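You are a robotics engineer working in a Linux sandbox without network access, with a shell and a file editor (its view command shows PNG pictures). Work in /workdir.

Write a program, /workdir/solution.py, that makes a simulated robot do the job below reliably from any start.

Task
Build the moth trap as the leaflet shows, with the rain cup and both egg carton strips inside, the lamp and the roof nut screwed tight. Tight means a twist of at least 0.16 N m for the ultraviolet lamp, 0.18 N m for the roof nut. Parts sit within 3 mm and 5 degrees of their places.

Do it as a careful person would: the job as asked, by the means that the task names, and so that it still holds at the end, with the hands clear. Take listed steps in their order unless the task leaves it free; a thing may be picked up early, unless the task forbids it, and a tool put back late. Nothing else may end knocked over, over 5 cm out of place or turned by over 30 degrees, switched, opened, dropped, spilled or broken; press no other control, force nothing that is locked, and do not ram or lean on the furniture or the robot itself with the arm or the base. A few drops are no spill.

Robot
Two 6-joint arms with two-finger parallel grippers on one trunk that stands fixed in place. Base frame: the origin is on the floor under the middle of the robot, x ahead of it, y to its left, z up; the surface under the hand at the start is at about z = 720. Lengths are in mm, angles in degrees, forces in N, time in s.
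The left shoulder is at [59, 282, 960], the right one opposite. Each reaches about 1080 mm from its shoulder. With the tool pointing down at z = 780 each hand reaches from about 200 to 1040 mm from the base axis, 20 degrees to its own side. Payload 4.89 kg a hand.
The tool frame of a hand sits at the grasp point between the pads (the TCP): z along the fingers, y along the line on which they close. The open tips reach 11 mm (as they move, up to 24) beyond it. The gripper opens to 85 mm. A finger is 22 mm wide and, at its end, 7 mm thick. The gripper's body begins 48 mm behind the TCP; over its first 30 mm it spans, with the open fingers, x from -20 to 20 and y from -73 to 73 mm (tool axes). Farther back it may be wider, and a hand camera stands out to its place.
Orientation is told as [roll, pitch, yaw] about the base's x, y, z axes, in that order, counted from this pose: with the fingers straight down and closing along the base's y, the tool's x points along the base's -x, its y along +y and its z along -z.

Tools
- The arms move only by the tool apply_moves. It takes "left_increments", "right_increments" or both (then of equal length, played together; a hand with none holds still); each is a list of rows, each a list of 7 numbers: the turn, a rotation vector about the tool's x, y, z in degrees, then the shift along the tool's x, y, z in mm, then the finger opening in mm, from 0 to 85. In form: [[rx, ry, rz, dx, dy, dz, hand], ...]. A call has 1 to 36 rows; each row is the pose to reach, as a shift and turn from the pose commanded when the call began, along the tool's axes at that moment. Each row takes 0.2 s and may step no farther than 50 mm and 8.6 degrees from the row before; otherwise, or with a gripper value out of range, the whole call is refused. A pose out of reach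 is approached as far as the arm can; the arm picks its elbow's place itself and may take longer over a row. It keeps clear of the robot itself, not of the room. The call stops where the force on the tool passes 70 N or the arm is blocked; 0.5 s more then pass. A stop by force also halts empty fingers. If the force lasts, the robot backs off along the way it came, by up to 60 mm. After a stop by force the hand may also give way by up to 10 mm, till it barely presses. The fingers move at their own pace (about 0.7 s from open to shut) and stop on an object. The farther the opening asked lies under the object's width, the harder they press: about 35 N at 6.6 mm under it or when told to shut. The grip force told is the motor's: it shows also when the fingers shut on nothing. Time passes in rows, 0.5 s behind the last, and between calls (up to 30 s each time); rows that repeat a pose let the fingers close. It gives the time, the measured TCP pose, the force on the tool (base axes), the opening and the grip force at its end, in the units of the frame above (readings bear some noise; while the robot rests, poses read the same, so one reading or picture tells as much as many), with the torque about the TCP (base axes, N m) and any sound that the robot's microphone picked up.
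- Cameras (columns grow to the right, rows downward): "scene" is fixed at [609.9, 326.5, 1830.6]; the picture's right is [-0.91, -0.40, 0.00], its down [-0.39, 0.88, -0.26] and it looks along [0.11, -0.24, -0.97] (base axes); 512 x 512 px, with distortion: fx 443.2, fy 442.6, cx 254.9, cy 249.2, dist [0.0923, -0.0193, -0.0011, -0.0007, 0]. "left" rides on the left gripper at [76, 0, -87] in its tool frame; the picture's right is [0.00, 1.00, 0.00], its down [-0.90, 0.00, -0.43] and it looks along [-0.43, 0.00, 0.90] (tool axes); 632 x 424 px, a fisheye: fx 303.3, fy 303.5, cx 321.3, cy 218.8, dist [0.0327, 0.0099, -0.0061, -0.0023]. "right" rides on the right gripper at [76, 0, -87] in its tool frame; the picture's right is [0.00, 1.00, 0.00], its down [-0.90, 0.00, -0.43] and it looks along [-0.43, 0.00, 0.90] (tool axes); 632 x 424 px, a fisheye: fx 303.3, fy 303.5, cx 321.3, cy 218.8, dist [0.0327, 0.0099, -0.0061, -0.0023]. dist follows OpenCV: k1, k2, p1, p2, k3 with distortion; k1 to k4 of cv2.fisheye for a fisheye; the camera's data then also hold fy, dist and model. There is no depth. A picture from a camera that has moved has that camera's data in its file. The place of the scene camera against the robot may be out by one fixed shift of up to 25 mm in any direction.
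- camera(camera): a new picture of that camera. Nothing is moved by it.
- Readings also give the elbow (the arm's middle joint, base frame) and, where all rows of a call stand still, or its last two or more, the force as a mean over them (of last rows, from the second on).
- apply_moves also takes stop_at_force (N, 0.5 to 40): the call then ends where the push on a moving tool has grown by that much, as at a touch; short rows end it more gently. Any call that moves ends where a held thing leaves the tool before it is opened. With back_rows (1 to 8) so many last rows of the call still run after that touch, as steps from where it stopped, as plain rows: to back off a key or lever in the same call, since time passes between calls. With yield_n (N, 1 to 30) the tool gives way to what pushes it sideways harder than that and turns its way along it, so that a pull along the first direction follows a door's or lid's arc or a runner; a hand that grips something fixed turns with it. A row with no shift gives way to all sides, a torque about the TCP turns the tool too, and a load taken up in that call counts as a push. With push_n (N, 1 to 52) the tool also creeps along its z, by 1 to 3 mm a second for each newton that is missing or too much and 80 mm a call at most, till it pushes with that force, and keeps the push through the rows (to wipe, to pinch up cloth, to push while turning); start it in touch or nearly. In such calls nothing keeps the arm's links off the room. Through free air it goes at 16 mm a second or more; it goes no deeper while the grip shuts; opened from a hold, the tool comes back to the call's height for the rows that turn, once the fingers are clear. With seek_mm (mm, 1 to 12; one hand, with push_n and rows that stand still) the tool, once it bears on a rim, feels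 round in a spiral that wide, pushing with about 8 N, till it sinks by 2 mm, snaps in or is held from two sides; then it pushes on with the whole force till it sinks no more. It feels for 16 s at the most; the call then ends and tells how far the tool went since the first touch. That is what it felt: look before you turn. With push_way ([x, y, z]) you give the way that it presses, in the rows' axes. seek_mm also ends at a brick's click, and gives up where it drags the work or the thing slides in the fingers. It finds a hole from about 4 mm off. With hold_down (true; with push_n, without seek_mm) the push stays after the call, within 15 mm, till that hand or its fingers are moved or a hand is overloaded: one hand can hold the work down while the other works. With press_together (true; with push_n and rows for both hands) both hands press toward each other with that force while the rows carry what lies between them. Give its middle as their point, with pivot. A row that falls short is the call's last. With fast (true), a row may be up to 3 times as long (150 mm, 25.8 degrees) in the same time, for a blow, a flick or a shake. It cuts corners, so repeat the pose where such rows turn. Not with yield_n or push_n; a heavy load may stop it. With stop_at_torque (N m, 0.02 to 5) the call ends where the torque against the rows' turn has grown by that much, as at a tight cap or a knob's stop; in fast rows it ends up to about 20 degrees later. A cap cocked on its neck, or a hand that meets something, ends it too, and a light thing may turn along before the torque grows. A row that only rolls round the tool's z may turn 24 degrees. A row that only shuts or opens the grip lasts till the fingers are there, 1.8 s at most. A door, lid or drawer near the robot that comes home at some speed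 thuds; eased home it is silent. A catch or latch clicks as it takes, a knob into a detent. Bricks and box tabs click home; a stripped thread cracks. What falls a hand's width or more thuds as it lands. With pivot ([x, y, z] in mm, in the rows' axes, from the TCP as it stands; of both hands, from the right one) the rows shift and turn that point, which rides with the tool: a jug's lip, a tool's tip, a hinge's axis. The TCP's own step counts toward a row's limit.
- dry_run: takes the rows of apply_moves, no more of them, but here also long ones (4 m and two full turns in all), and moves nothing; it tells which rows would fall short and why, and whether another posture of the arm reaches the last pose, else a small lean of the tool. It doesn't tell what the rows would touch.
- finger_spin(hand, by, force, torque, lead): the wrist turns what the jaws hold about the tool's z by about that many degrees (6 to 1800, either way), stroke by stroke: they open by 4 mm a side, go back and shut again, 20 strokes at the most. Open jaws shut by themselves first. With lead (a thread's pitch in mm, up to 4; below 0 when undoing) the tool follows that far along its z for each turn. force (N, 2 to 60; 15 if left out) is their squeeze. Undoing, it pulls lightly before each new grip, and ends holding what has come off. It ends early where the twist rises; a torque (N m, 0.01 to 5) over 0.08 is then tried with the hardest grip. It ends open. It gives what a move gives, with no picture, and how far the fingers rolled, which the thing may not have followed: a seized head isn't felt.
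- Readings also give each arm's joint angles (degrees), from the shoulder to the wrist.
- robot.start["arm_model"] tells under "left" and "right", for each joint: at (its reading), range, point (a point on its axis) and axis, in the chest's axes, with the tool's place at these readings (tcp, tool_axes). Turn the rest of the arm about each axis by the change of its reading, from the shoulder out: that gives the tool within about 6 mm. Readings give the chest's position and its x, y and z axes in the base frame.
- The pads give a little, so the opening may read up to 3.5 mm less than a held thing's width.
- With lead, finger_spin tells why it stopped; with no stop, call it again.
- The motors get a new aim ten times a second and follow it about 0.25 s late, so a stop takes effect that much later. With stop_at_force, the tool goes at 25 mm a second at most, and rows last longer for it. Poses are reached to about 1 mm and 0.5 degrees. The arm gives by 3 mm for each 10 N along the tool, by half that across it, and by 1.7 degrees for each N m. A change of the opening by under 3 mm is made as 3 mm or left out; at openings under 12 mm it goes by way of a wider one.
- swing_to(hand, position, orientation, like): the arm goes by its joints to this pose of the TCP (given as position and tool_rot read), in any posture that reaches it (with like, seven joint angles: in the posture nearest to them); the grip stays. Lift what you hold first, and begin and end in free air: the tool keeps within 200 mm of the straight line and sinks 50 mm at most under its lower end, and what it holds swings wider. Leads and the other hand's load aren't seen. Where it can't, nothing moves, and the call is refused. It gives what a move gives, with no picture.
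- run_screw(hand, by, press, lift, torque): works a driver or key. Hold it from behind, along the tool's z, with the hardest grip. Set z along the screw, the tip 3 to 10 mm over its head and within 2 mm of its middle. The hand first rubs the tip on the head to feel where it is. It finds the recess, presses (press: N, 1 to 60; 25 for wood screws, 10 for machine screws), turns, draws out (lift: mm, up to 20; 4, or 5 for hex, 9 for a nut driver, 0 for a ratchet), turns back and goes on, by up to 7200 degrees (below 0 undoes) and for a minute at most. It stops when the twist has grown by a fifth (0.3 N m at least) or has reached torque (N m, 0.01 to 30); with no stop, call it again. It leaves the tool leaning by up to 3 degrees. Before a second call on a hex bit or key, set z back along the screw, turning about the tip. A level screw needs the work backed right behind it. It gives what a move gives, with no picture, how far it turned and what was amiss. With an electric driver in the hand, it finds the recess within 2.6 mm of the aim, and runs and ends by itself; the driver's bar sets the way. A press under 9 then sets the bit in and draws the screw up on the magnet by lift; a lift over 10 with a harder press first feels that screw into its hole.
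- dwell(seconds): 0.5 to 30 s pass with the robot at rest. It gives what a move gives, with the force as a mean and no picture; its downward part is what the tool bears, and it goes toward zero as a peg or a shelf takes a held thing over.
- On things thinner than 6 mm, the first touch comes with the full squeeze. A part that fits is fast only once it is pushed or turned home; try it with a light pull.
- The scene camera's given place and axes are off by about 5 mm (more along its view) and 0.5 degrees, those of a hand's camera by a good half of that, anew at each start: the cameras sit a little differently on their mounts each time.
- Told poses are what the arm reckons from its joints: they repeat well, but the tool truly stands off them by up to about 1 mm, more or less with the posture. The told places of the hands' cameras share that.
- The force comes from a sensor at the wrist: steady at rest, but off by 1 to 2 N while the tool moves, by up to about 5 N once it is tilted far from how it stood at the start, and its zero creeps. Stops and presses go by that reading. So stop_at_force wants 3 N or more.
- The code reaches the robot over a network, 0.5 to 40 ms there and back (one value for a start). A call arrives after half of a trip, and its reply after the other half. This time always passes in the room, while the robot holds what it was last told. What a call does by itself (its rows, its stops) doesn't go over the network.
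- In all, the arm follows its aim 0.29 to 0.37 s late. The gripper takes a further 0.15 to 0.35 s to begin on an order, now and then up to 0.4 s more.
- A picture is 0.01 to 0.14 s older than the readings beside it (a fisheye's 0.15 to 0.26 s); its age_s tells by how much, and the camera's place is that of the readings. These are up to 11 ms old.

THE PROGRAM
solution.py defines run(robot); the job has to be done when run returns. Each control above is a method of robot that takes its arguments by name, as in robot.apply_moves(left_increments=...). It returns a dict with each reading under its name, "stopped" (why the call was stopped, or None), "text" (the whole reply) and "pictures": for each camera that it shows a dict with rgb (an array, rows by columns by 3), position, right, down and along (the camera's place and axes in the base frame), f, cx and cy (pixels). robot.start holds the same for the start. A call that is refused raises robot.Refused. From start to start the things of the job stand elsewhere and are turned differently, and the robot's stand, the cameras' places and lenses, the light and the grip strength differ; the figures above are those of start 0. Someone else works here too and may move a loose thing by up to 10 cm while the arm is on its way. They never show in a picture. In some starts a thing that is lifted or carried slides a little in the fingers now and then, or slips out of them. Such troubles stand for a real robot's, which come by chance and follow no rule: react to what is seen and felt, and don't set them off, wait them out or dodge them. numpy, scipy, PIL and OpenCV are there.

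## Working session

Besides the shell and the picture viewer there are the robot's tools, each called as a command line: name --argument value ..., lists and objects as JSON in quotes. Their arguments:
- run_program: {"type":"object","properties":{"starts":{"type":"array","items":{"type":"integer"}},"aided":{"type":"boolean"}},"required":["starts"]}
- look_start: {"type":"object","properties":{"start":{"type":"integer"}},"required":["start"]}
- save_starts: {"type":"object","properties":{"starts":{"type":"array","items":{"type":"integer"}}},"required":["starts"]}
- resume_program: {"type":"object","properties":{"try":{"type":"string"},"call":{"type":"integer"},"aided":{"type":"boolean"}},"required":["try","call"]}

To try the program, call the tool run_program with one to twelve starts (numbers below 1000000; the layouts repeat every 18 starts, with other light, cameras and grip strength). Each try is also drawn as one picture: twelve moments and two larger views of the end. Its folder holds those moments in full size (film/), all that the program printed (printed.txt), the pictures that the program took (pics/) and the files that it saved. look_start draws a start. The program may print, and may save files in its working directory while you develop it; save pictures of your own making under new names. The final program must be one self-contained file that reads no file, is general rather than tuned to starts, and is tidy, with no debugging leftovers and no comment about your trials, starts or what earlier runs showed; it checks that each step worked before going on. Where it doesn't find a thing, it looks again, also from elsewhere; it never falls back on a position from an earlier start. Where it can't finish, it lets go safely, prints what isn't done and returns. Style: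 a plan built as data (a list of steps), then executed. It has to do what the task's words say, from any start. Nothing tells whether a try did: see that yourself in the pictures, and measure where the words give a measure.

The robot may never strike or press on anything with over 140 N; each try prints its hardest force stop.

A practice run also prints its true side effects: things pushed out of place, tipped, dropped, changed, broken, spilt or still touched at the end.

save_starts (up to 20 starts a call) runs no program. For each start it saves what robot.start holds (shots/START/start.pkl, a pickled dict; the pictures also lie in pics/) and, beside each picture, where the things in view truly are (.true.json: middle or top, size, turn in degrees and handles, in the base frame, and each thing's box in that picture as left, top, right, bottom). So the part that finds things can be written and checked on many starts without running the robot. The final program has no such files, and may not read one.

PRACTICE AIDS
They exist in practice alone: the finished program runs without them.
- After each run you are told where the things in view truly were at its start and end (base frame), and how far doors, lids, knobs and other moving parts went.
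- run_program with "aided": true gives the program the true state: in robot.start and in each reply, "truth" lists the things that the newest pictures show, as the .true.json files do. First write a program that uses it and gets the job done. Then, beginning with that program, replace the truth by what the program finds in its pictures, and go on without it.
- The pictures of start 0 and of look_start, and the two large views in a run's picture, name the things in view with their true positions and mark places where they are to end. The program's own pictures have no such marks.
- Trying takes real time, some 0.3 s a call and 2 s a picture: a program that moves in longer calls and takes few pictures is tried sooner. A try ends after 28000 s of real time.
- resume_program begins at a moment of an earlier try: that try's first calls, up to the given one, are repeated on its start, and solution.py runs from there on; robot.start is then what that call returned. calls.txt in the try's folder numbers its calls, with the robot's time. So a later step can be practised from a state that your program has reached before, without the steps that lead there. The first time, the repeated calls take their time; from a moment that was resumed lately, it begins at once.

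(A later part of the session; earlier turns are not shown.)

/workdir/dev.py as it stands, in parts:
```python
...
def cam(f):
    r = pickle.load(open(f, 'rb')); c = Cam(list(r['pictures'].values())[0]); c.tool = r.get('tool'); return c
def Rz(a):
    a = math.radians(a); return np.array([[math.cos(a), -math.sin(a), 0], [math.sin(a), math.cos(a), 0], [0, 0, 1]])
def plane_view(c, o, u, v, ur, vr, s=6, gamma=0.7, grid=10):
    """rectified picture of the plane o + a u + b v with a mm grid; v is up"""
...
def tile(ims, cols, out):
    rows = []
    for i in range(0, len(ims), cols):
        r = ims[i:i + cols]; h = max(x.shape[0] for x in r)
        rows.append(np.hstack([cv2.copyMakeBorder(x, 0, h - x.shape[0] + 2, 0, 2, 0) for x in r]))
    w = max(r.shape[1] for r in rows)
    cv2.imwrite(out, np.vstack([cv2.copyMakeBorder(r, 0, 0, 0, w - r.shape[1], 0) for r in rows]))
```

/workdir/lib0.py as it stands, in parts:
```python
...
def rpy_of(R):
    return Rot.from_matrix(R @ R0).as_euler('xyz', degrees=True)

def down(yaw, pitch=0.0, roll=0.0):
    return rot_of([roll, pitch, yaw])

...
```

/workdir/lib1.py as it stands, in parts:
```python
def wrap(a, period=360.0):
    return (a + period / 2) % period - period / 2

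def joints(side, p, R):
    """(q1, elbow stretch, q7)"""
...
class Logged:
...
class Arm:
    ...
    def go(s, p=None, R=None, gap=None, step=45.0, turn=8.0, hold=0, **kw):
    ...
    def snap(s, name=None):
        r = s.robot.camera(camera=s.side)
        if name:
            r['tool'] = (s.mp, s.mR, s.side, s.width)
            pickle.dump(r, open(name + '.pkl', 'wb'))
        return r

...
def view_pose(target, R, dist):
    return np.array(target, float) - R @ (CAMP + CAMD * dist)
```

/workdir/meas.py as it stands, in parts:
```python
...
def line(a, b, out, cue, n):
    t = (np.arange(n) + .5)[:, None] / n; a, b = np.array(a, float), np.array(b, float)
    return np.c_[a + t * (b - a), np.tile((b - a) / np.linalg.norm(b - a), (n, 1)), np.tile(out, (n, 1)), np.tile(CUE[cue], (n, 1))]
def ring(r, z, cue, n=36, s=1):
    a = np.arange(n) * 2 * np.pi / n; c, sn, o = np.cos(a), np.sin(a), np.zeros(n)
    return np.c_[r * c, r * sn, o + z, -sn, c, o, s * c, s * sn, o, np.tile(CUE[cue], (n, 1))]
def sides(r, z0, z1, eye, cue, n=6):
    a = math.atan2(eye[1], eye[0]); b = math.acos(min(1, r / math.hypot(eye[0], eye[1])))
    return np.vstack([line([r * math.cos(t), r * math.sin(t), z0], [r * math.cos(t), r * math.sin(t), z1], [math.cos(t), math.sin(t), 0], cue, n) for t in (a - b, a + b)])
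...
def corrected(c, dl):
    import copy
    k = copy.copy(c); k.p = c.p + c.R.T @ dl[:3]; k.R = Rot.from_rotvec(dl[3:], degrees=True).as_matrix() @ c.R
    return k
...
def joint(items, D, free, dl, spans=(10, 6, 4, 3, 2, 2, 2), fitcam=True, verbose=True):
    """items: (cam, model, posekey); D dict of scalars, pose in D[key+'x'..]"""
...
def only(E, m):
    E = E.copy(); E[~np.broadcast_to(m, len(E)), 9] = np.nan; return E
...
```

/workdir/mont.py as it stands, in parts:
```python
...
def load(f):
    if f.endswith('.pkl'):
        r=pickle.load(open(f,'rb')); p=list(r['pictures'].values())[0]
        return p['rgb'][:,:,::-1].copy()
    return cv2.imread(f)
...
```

View /workdir/v/a.png

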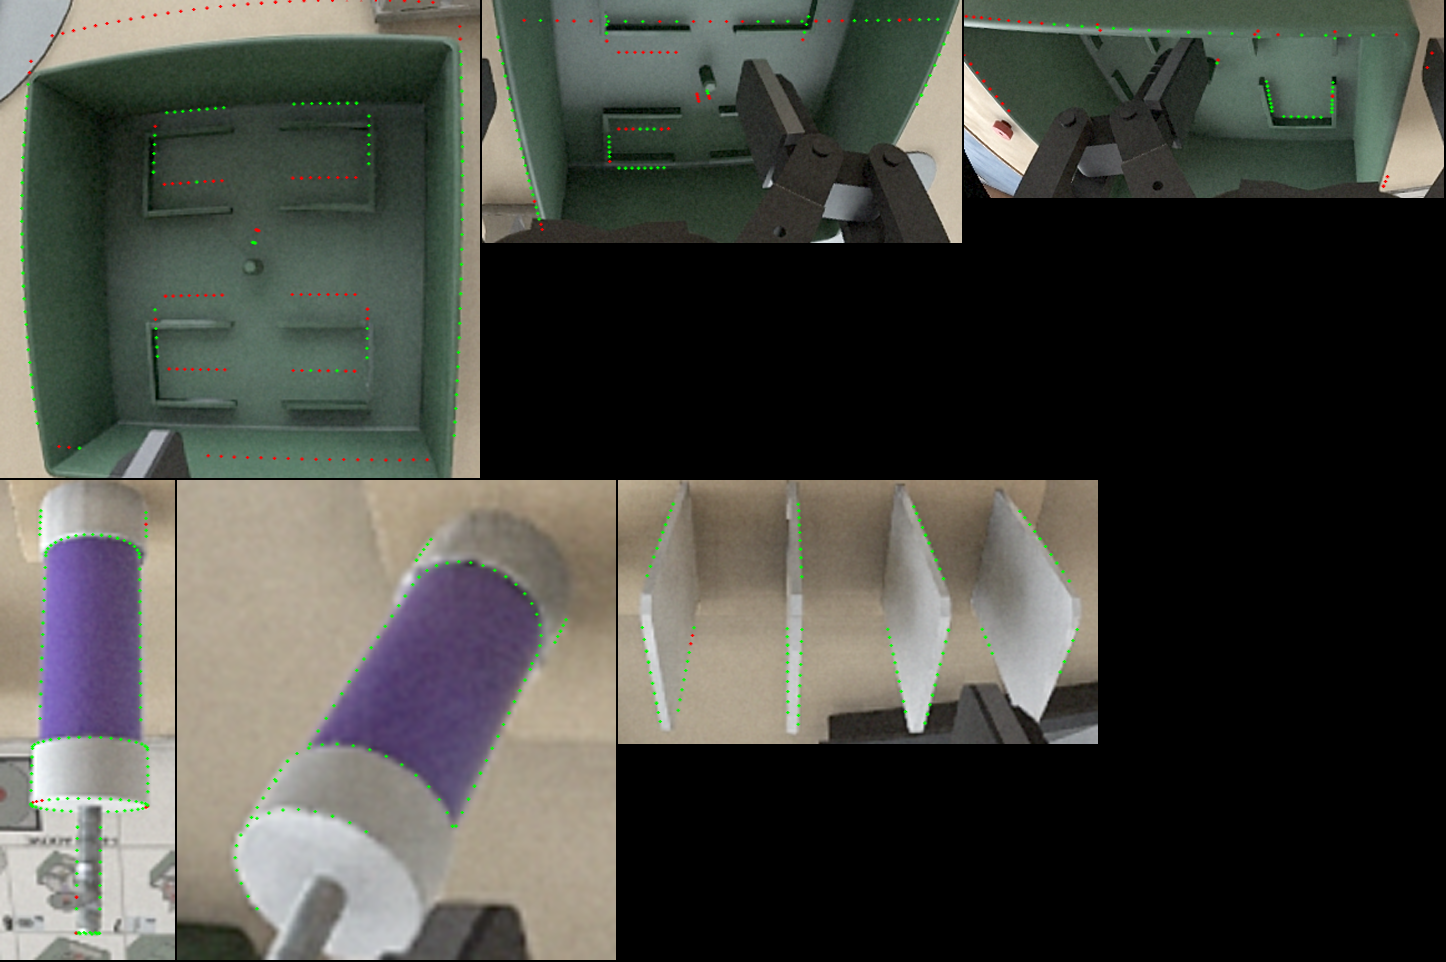

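```bash
cd /workdir; sed -n '45,52p' runs/004_start8/log.txt | cut -c1-200; cat > m2.py <<'EOF'
from meas import *
d = 'runs/004_start8/'
D, dl = pickle.load(open('v/cal8b.pkl', 'rb'))
D.update(Tx=800,Ty=62,Ta=-11,to=90,ti=87,th=74,f0=31,f1=69,fh=7,fx=56,pr=3.5)
items = [(cam(f), tub, 'T') for f in sorted(glob.glob(d + 'tub*.pkl')) if 'tub_s' not in f]
joint(items, D, dict(Tx=5, Ty=5, Ta=2), dl, spans=(14,10,8, 5,3), fitcam=False)
dl, ims = joint(items, D, dict(Tx=5, Ty=5, Ta=2, to=1, ti=2, th=1, f0=3, f1=3, fh=3, fx=3, pr=2), dl, spans=(5, 4, 3, 2, 2),fitcam=False)
R=Rz(D['Ta']); o=np.array([D['Tx'],D['Ty'],D['table']])
c=corrected(items[2][0],dl); c2=corrected(items[3][0],dl); c3=corrected(items[4][0],dl)
tile([plane_view(c,o+[0,0,7],R[:,0],R[:,1],(-92,92),(-92,92),4.5,0.5), plane_view(c2,o,R[:,0],[0,0,1],(-20,20),(-10,30),9,0.5), plane_view(c3,o,R[:,1],[0,0,1],(-20,20),(-10,30),9,0.5)],3,'v/a.png')
EOF
python3 m2.py
```

```text
--- 23 apply_moves {'left_increments': '12 rows, last [7.9, -7.9, 89.8, -5.7, -2.9, -0.0, 85.0]'}
    time_s: 31.2; position: [762.6, 113.8, 860.3]; tool_rot: [-0.1, -10.0, -11.0]; force: [-1.3, 0.1, 0.0]; torque: [-0.02, -0.19, 0.01]; finger_gap: 85.1; finger_force: 0.2; joint angles: [13.6, 40.7
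--- 24 apply_moves {'left_increments': '5 rows, last [0.0, -0.0, 0.0, 14.8, -0.0, 84.0, 85.0]'}
    time_s: 33.0; position: [762.1, 114.0, 774.5]; tool_rot: [0.0, -9.9, -11.0]; force: [-0.5, 0.2, -0.4]; mean force: [-0.03, 4.73, 17.83]; torque: [-0.03, -0.07, 0.0]; finger_gap: 85.1; finger_force
--- 25 camera {'camera': 'left'}
    taken
--- 26 apply_moves {'left_increments': '3 rows, last [0.0, 0.0, 0.0, -21.8, 0.0, -123.4, 85.0]'}
    time_s: 34.4; position: [762.0, 114.1, 899.7]; tool_rot: [-0.1, -9.9, -11.0]; force: [-1.3, 0.4, -0.4]; torque: [-0.04, -0.19, -0.02]; finger_gap: 85.1; finger_force: 0.1; joint angles: [13.6, 38.
Tx=799.99(0.04) Ty=61.99(0.05) Ta=-10.99(0.04)
cam [ 3.91 -0.35 -3.4   0.34  0.1   0.26] [0. 0. 0. 0. 0. 0.]
mad ['0.39/162', '0.96/184', '0.55/202', '0.89/124', '1.48/114', '0.59/148']
Tx=799.75(0.05) Ty=62.23(0.05) Ta=-11.06(0.04) to=89.57(0.08) ti=85.93(0.08) th=74.16(0.13) f0=30.08(0.09) f1=70.97(0.11) fh=4.53(0.19) fx=56.93(0.11) pr=3.90(0.12)
cam [ 3.91 -0.35 -3.4   0.34  0.1   0.26] [0. 0. 0. 0. 0. 0.]
mad ['0.37/164', '0.66/186', '0.32/202', '0.19/122', '0.62/103', '0.14/149']
```

View /workdir/v/a.png

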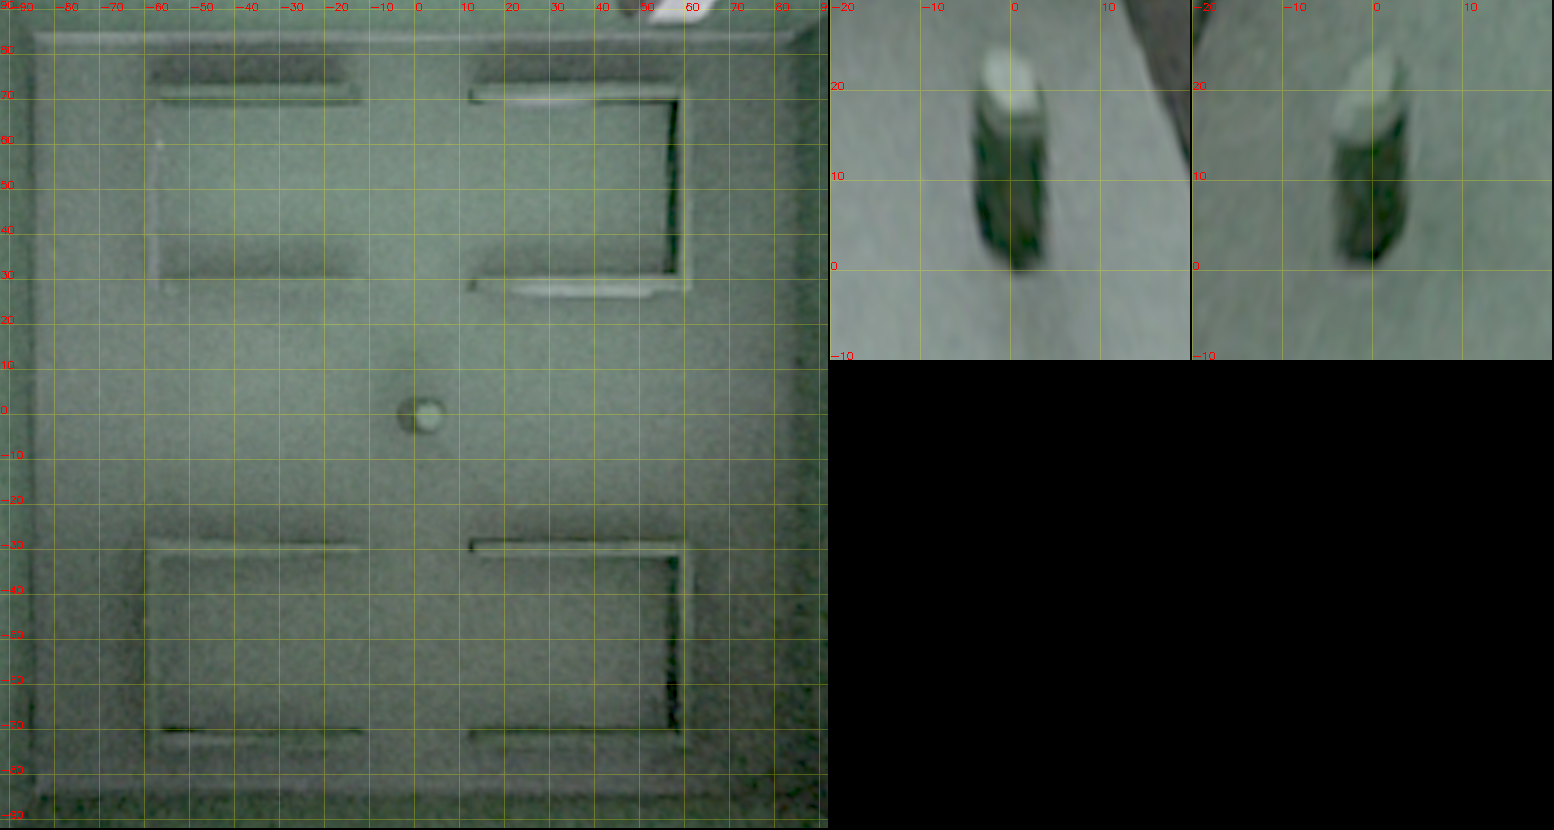

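```bash
cd /workdir; cat > body.py <<'EOF'

def run(robot):
    robot = Logged(robot)
    L, Rr = Arm(robot, 'left'), Arm(robot, 'right')
    T = {}
    for t in robot.start['truth']:
        T.setdefault(t['name'], []).append(t)
    def shot(a, name, target, R, dist, hi=860):
        p = view_pose(target, R, dist)
        j = joints(a.side, p, R)
        if j[1] > 812 or abs(j[2]) > 170:
            print('skip', name, j); return
        hi = max(a.p[2], p[2], hi)
        if hi > a.p[2] + 1: a.go([a.p[0], a.p[1], hi])
        a.go([p[0], p[1], hi], R)
        r = a.go(p, R, hold=3)
        a.snap(name)
    c = T['rain roof'][0]['centre']
    for k, (y, p, d) in enumerate([(0, 10, 220), (-90, 15, 200), (90, 15, 200), (0, -35, 210), (-90, 0, 170), (90, 0, 170)]):
        shot(Rr, f'roof_{k}', c, down(y, p), d)
    for nm, c in (('nut', T['roof nut'][0]['centre']), ('cup', T['rain cup'][0]['centre'])):
        for k, (y, p, d) in enumerate([(0, 0, 140), (-90, 10, 150), (0, -42, 175)]):
            shot(Rr, f'{nm}_{k}', c, down(y, p), d)
    t = min(T['egg carton strip'], key=lambda t: t['centre'][1]); c = t['centre']; y = wrap(t['yaw'] + 90, 180)
    shot(Rr, 'egg_0', c, down(y, 22), 170)
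    shot(Rr, 'egg_1', c, down(y, -35), 185)
    shot(Rr, 'egg_2', c, down(y + 90, -30), 200)
    shot(Rr, 'egg_3', c, down(y + 90, 0), 160)
    Rr.go(Rr.p + [0, 0, 100])
    Rr.go([740, -120, 950], down(-90))
    L.go([L.p[0], L.p[1], 1020]); L.go([560, 120, 1000], down(0))
    L.go([740, 40, 1000], down(-90, -60), hold=2)
    for g in (85, 45, 30, 20, 0):
        Rr.go(gap=g, hold=3)
        r = L.snap(f'grip_{g}'); Rr.snap(f'own_{g}')
        print(g, Rr.width, Rr.mp, rpy_of(Rr.mR))
    Rr.go([740, -120, 950], down(0), gap=30, hold=3); L.snap('grip_side')
    print(Rr.width, Rr.mp, rpy_of(Rr.mR))
    L.go([600, 200, 1050], down(0))
EOF
cat lib0.py lib1.py body.py > solution.py; python3 -c "
from solution import *
print(joints('left',[740,40,1000],down(-90,-60)),joints('right',[740,-120,950],down(-90)), view_pose([0,0,0],down(-90,-60),0))"
```

```text
(-2.716695906378001, np.float64(607.1937425292219), -84.57876895569568) (13.105484059317671, np.float64(671.6528475364139), -103.10548405931766) [ 1.38777878e-14 -1.13344210e+02  2.23179307e+01]
```

run_program --starts '[10]' --aided true

```text
start 10: the program ran to its end; ended at 110 s after 78 calls; force stops 0; side effects: none; picture: runs/005_start10/film.png
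truly, at the start (base frame, mm): moth trap tub middle [817.0, 61.0, 757.0], turned -157.0 degrees; egg carton strip middle [636.0, 35.0, 740.0], turned -72.0 degrees; egg carton strip middle [774.0, -390.0, 740.0], turned -2.0 degrees; rain cup middle [642.0, -282.0, 737.0], turned 83.0 degrees; funnel lid middle [969.0, 347.0, 748.0], turned 131.0 degrees; vane middle [700.0, 420.0, 774.0], turned -108.0 degrees; vane middle [687.0, 380.0, 774.0], turned -108.0 degrees; vane middle [674.0, 340.0, 774.0], turned -108.0 degrees; vane middle [661.0, 300.0, 774.0], turned -108.0 degrees; rain roof middle [810.0, -180.0, 730.0], turned -90.0 degrees; ultraviolet lamp middle [646.0, 250.0, 793.0], turned -108.0 degrees; roof nut middle [663.0, -175.0, 728.0], turned -57.0 degrees; vane rack middle [672.0, 334.0, 732.0], turned -108.0 degrees
truly, at the end (base frame, mm): moth trap tub middle [817.0, 61.0, 757.0], turned -157.0 degrees; egg carton strip middle [636.0, 35.0, 740.0], turned -72.0 degrees; egg carton strip middle [774.0, -390.0, 740.0], turned -2.0 degrees; rain cup middle [642.0, -282.0, 737.0], turned 83.0 degrees; funnel lid middle [969.0, 347.0, 748.0], turned 131.0 degrees; vane middle [700.0, 420.0, 774.0], turned -108.0 degrees; vane middle [687.0, 380.0, 774.0], turned -108.0 degrees; vane middle [674.0, 340.0, 774.0], turned -108.0 degrees; vane middle [661.0, 300.0, 774.0], turned -108.0 degrees; rain roof middle [810.0, -180.0, 730.0], turned -90.0 degrees; ultraviolet lamp middle [646.0, 250.0, 793.0], turned -108.0 degrees; roof nut middle [663.0, -175.0, 728.0], turned -57.0 degrees; vane rack middle [672.0, 334.0, 732.0], turned -108.0 degrees; leaflet middle [1131.0, -34.0, 853.0], turned -72.0 degrees
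skip egg_2 (-7.379386098186111, np.float64(801.5792238682446), -175.33789432189187)
skip egg_3 (-8.797834044657433, np.float64(599.1563896604193), -173.20216595534256)
85 85.1 [ 739.6 -119.8  950.1] [  0.   -0.1 -90. ]
45 45.3 [ 739.6 -119.8  950.1] [  0.   -0.1 -90. ]
30 29.9 [ 739.6 -119.8  950.1] [  0.   -0.1 -90. ]
20 20.0 [ 739.6 -119.8  950.1] [  0.   -0.1 -90. ]
0 0.0 [ 739.6 -119.8  950.1] [  0.   -0.1 -90. ]
29.9 [ 740.  -119.5  950.3] [ 0.  -0.1 -0.2]
```

```bash
cd /workdir; cat > m3.py <<'EOF'
from meas import *
d = 'runs/005_start10/'
def roof(D, eye):
    e=ring(D['rr'],D['rt'],'cool',90); far=(e[:,6:8]@eye[:2])<D['rr']
    e2=ring(D['rr'],0,'cool',90)
    return np.vstack([only(e,far),only(e2,~far),ring(D['rh'],D['rz'],'any',40),sides(D['rh'],6,18,eye,'any'),ring(D['rb'],D['rz'],'dark',16)]),[(17,2,19.5)]
def nut(D, eye):
    e=ring(D['nr'],D['nt'],'red',40); far=(e[:,6:8]@eye[:2])<14
    return np.vstack([only(e,far),only(ring(D['nr'],D['nb'],'red',40),~far),sides(D['nr'],8,15,eye,'red',3),ring(D['nh'],D['nt'],'dark',16)]),[(13.3,7,15.5)]
def cup(D, eye):
    e=ring(D['ur'],D['ut'],'yellow',40); far=(e[:,6:8]@eye[:2])<18
    return np.vstack([only(e,far),only(ring(D['ur'],D['ub'],'any',40),~far),sides(D['ur'],21,32,eye,'yellow',4),sides(D['us'],2,14,eye,'yellow',4),ring(D['ui'],D['ut'],'dark',30)]),[(17,19,33.5)]
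def egg(D, eye):
    E=[]
    for s in (-1,1):
        E+=[line([-52,s*D['ew'],D['eh'] if s*eye[1]<18 else 0],[52,s*D['ew'],D['eh'] if s*eye[1]<18 else 0],[0,s,0],'cool',24),line([s*D['el'],-15,D['eh'] if s*eye[0]<55 else 0],[s*D['el'],15,D['eh'] if s*eye[0]<55 else 0],[s,0,0],'cool',8)]
        for k in (-1,0,1):
            x=k*D['ep']
            E+=[line([x-6,s*D['ey'],D['et']],[x+6,s*D['ey'],D['et']],[0,s,0],'any',5),line([x+s*D['ex'],-6,D['et']],[x+s*D['ex'],6,D['et']],[s,0,0],'any',5)]
    return np.vstack(E),[(k*36-9,k*36+9,-8,8,0,39) for k in (-1,0,1)]+[(k*36-13,k*36+13,-13,13,0,16) for k in (-1,0,1)]
D=dict(table=720,Rx=810,Ry=-180,Ra=0,rr=80,rt=2.5,rh=17.5,rz=20,rb=3.3,Nx=663,Ny=-175,Na=0,nr=14,nt=16,nb=6,nh=3,Cx=642,Cy=-282,Ca=0,ur=18,ut=34,ub=18,us=12,ui=14,Ex=774,Ey=-390,Ea=-2,ew=18,el=55,eh=8,ep=36,ex=8.5,ey=8,et=40)
G=lambda n,m,k:[(cam(f),m,k) for f in sorted(glob.glob(d+n+'_*.pkl'))]
it=G('roof',roof,'R')
dl,_=joint(it,D,dict(Rx=3,Ry=3),np.zeros(6),spans=(14,8,5,3))
it+=G('nut',nut,'N')+G('cup',cup,'C')+G('egg',egg,'E')
dl,ims=joint(it,D,dict(Rx=3,Ry=3,table=1,rr=.2,rt=1,rh=1,rz=.2,rb=1,Nx=2,Ny=2,nr=1,nt=.2,nb=2,nh=1,Cx=2,Cy=2,ur=1,ut=.2,ub=2,us=1,ui=1,Ex=2,Ey=2,Ea=1,ew=1,el=1,eh=2,ep=1,ex=2,ey=2,et=.3),dl,spans=(5,4,3,2,2))
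pickle.dump((D,dl),open('v/cal10r.pkl','wb'))
ims=[cv2.resize(i,None,fx=.6,fy=.6,interpolation=cv2.INTER_AREA) for i in ims]
tile([ims[3],ims[6],ims[9],ims[12],ims[13]],5,'v/t0.png')
out=[]
for g in (85,30,0):
    c=cam(d+f'grip_{g}.pkl'); tp=np.array([739.6,-119.8,950.1]); tR=down(-90)
    out.append(plane_view(c,tp+tR@[11,0,0],tR[:,1],-tR[:,2],(-80,80),(-35,90),3.2,0.45))
tile(out,3,'v/t1.png')
out=[]
for g in (85,30,0):
    c=corrected(cam(d+f'own_{g}.pkl'),dl); tp,tR=c.tool[:2]
    out.append(plane_view(c,tp+tR@[11,0,0],tR[:,1],-tR[:,2],(-80,80),(-35,70),3.2,0.45))
tile(out,3,'v/t2.png')
tile([cv2.imread(f'v/t{i}.png') for i in range(3)],1,'v/a.png')
EOF
python3 m3.py
```

```text
Rx=809.93(0.04) Ry=-180.33(0.04)
cam [ 4.34 -0.08 -2.18  0.02 -0.16  0.15] [0.33 0.25 0.1  0.07 0.09 0.16]
mad ['0.33/158', '0.46/149', '0.47/153', '0.45/137', '0.42/132', '0.45/147']
Rx=809.90(0.05) Ry=-180.26(0.05) table=720.24(0.14) rr=79.95(0.17) rt=3.08(0.22) rh=16.97(0.07) rz=19.89(0.14) rb=3.24(0.08) Nx=662.80(0.09) Ny=-174.65(0.08) nr=13.80(0.08) nt=15.76(0.14) nb=6.20(0.36) nh=3.17(0.09) Cx=641.67(0.08) Cy=-281.52(0.07) ur=17.93(0.08) ut=34.06(0.13) ub=18.12(0.22) us=11.79(0.27) ui=13.95(0.08) Ex=774.09(0.10) Ey=-389.60(0.10) Ea=-1.93(0.20) ew=18.34(0.12) el=54.80(0.32) eh=11.27(0.61) ep=36.04(0.15) ex=8.57(0.11) ey=7.62(0.12) et=39.99(0.17)
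cam [ 4.28 -0.34 -2.58  0.17 -0.18  0.1 ] [0.19 0.2  0.43 0.06 0.06 0.13]
mad ['0.27/146', '0.26/138', '0.26/140', '0.23/121', '0.33/119', '0.33/134', '0.17/62', '0.29/62', '0.27/54', '0.29/78', '0.34/78', '0.28/77', '0.20/110', '0.49/79']
```

View /workdir/v/a.png

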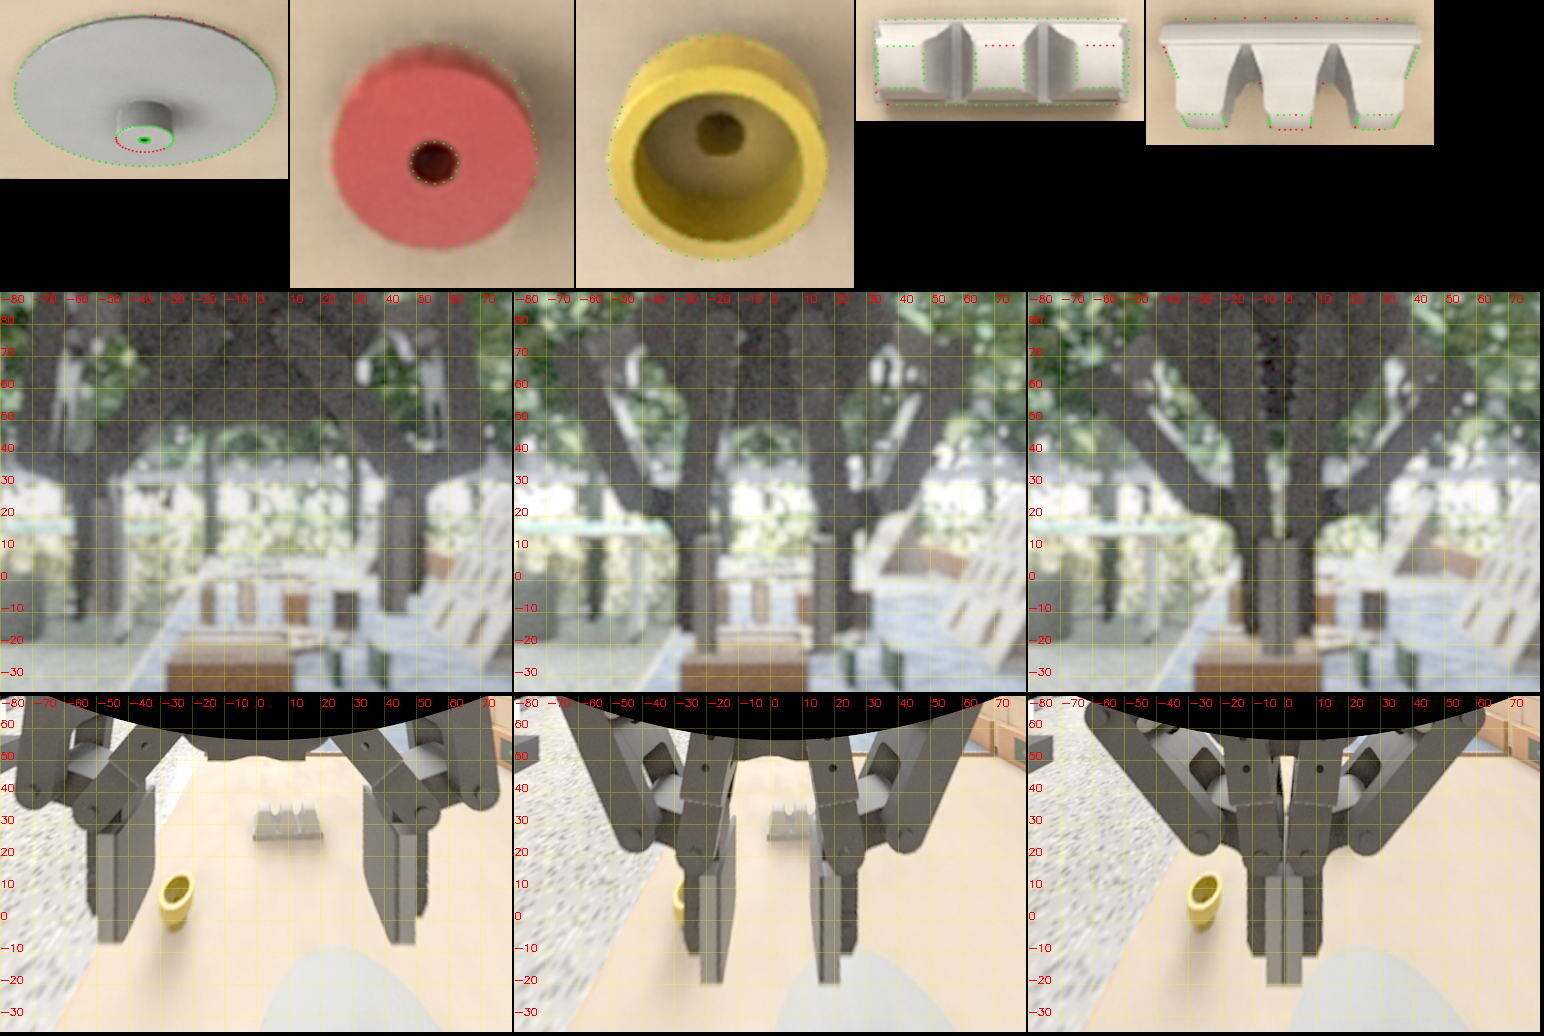

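```bash
cd /workdir; python3 -c "
from dev import *
for f in sorted(glob.glob('runs/005_start10/*.pkl'))[::2]+sorted(glob.glob('runs/004_start8/l*.pkl')):
    c=cam(f); tp,tR,side,w=c.tool
    print(os.path.basename(f),side,rpy_of(tR).round(0),tR.T@(c.p-tp),Rot.from_matrix((c.R@tR)@np.array([[0,1,0],[-.9026,0,-.4305],[-.4305,0,.9026]]).T).as_rotvec(degrees=True))
"; python3 -c "
from dev import *
ims=[]
for i,s in ((0,'left'),(3,'right'),(8,'right'),(13,'left')):
    im=cv2.imread(f'shots/{i}/pics/000_{s}.png')[240:400,110:250]
    ims.append(cv2.resize((255*(im/255.)**.6).astype(np.uint8),None,fx=2.7,fy=2.7,interpolation=cv2.INTER_CUBIC))
tile(ims,4,'v/a.png')"
```

```text
cup_0.pkl right [ 0. -0.  0.] [ 75.8   -0.72 -86.87] [ 0.03 -0.02 -0.01]
cup_2.pkl right [  0. -42.   0.] [ 76.06  -0.9  -87.06] [-0.01 -0.   -0.04]
egg_1.pkl right [  0. -35.  88.] [ 75.78  -0.62 -87.12] [ 0.02 -0.01  0.07]
grip_20.pkl left [  0. -60. -90.] [ 76.29  -1.   -87.34] [-0.05 -0.05 -0.05]
grip_45.pkl left [  0. -60. -90.] [ 76.29  -1.   -87.34] [-0.05 -0.05 -0.05]
grip_side.pkl left [  0. -60. -90.] [ 76.29  -1.   -87.34] [-0.05 -0.05 -0.05]
nut_1.pkl right [  0.  10. -90.] [ 76.32  -1.11 -87.18] [ 0.02 -0.02  0.03]
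own_0.pkl right [  0.  -0. -90.] [ 76.15  -1.   -87.03] [-0.02 -0.   -0.01]
own_30.pkl right [  0.  -0. -90.] [ 76.15  -1.   -87.03] [-0.02 -0.   -0.01]
own_85.pkl right [  0.  -0. -90.] [ 76.15  -1.   -87.03] [-0.02 -0.   -0.01]
roof_1.pkl right [  0.  15. -90.] [ 75.67  -0.73 -86.88] [-0.03 -0.05 -0.02]
roof_3.pkl right [ -0. -35.  -0.] [ 76.    -0.85 -87.16] [ 0.05 -0.01  0.03]
roof_5.pkl right [ 0. -0. 90.] [ 76.05  -0.45 -86.83] [0.02 0.05 0.01]
lamp_a.pkl left [ 0. 15. -9.] [ 76.56  -1.29 -87.35] [ 0.01 -0.02  0.07]
lamp_b.pkl left [ -0. -50.  -9.] [ 76.86  -0.94 -87.23] [ 0.01 -0.07 -0.02]
lid_0.pkl left [  0.  22. -91.] [ 76.69  -1.08 -87.33] [-0.04  0.02 -0.  ]
lid_2.pkl left [ 0. 22. 89.] [ 76.51  -0.77 -87.4 ] [0.02 0.03 0.04]
lid_s.pkl left [  0. -35.  89.] [ 76.48  -0.77 -87.  ] [-0.04  0.02  0.03]
lidc_0.pkl left [  0. -10. -91.] [ 76.58  -0.77 -87.43] [-0.06  0.02 -0.04]
lidc_1.pkl left [  0. -10.  -1.] [ 76.47  -0.82 -87.12] [-0.01 -0.04  0.02]
lidc_2.pkl left [  0. -10.  89.] [ 76.58  -0.92 -87.28] [ 0.01 -0.04  0.  ]
```

View /workdir/v/a.png

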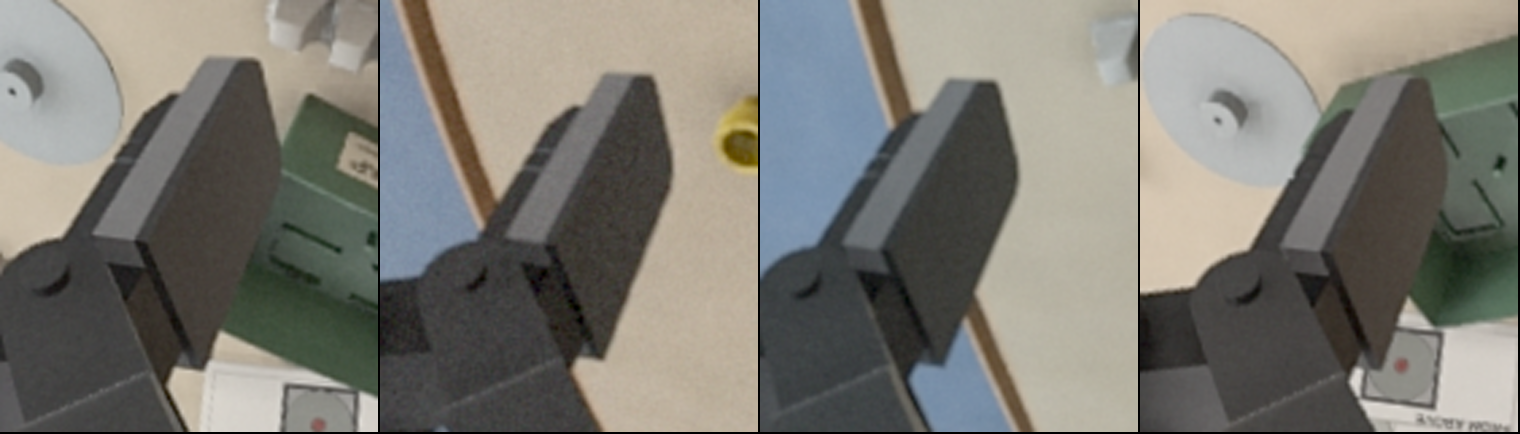

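```bash
cd /workdir; cat > body.py <<'EOF'

def run(robot):
    L, Rr = Arm(robot, 'left'), Arm(robot, 'right')
    for k, (pl, pr, yaw) in enumerate([((700, 330, 1030), (700, -280, 1030), 0), ((780, 330, 1010), (780, -280, 1010), 85), ((780, 330, 1010), (780, -280, 1010), -85)]):
        L.go(pl, down(yaw, 8), hold=2); Rr.go(pr, down(-yaw, 8), hold=2)
        L.snap(f'L{k}'); Rr.snap(f'R{k}')
    L.go((450, 450, 1050), down(0)); Rr.go((450, -450, 1050), down(0), hold=2)
    pickle.dump(robot.camera(camera='scene'), open('S.pkl', 'wb'))
    pickle.dump(robot.start, open('start.pkl', 'wb'))
EOF
cat lib0.py lib1.py body.py > solution.py
```

```text
(no output)
```

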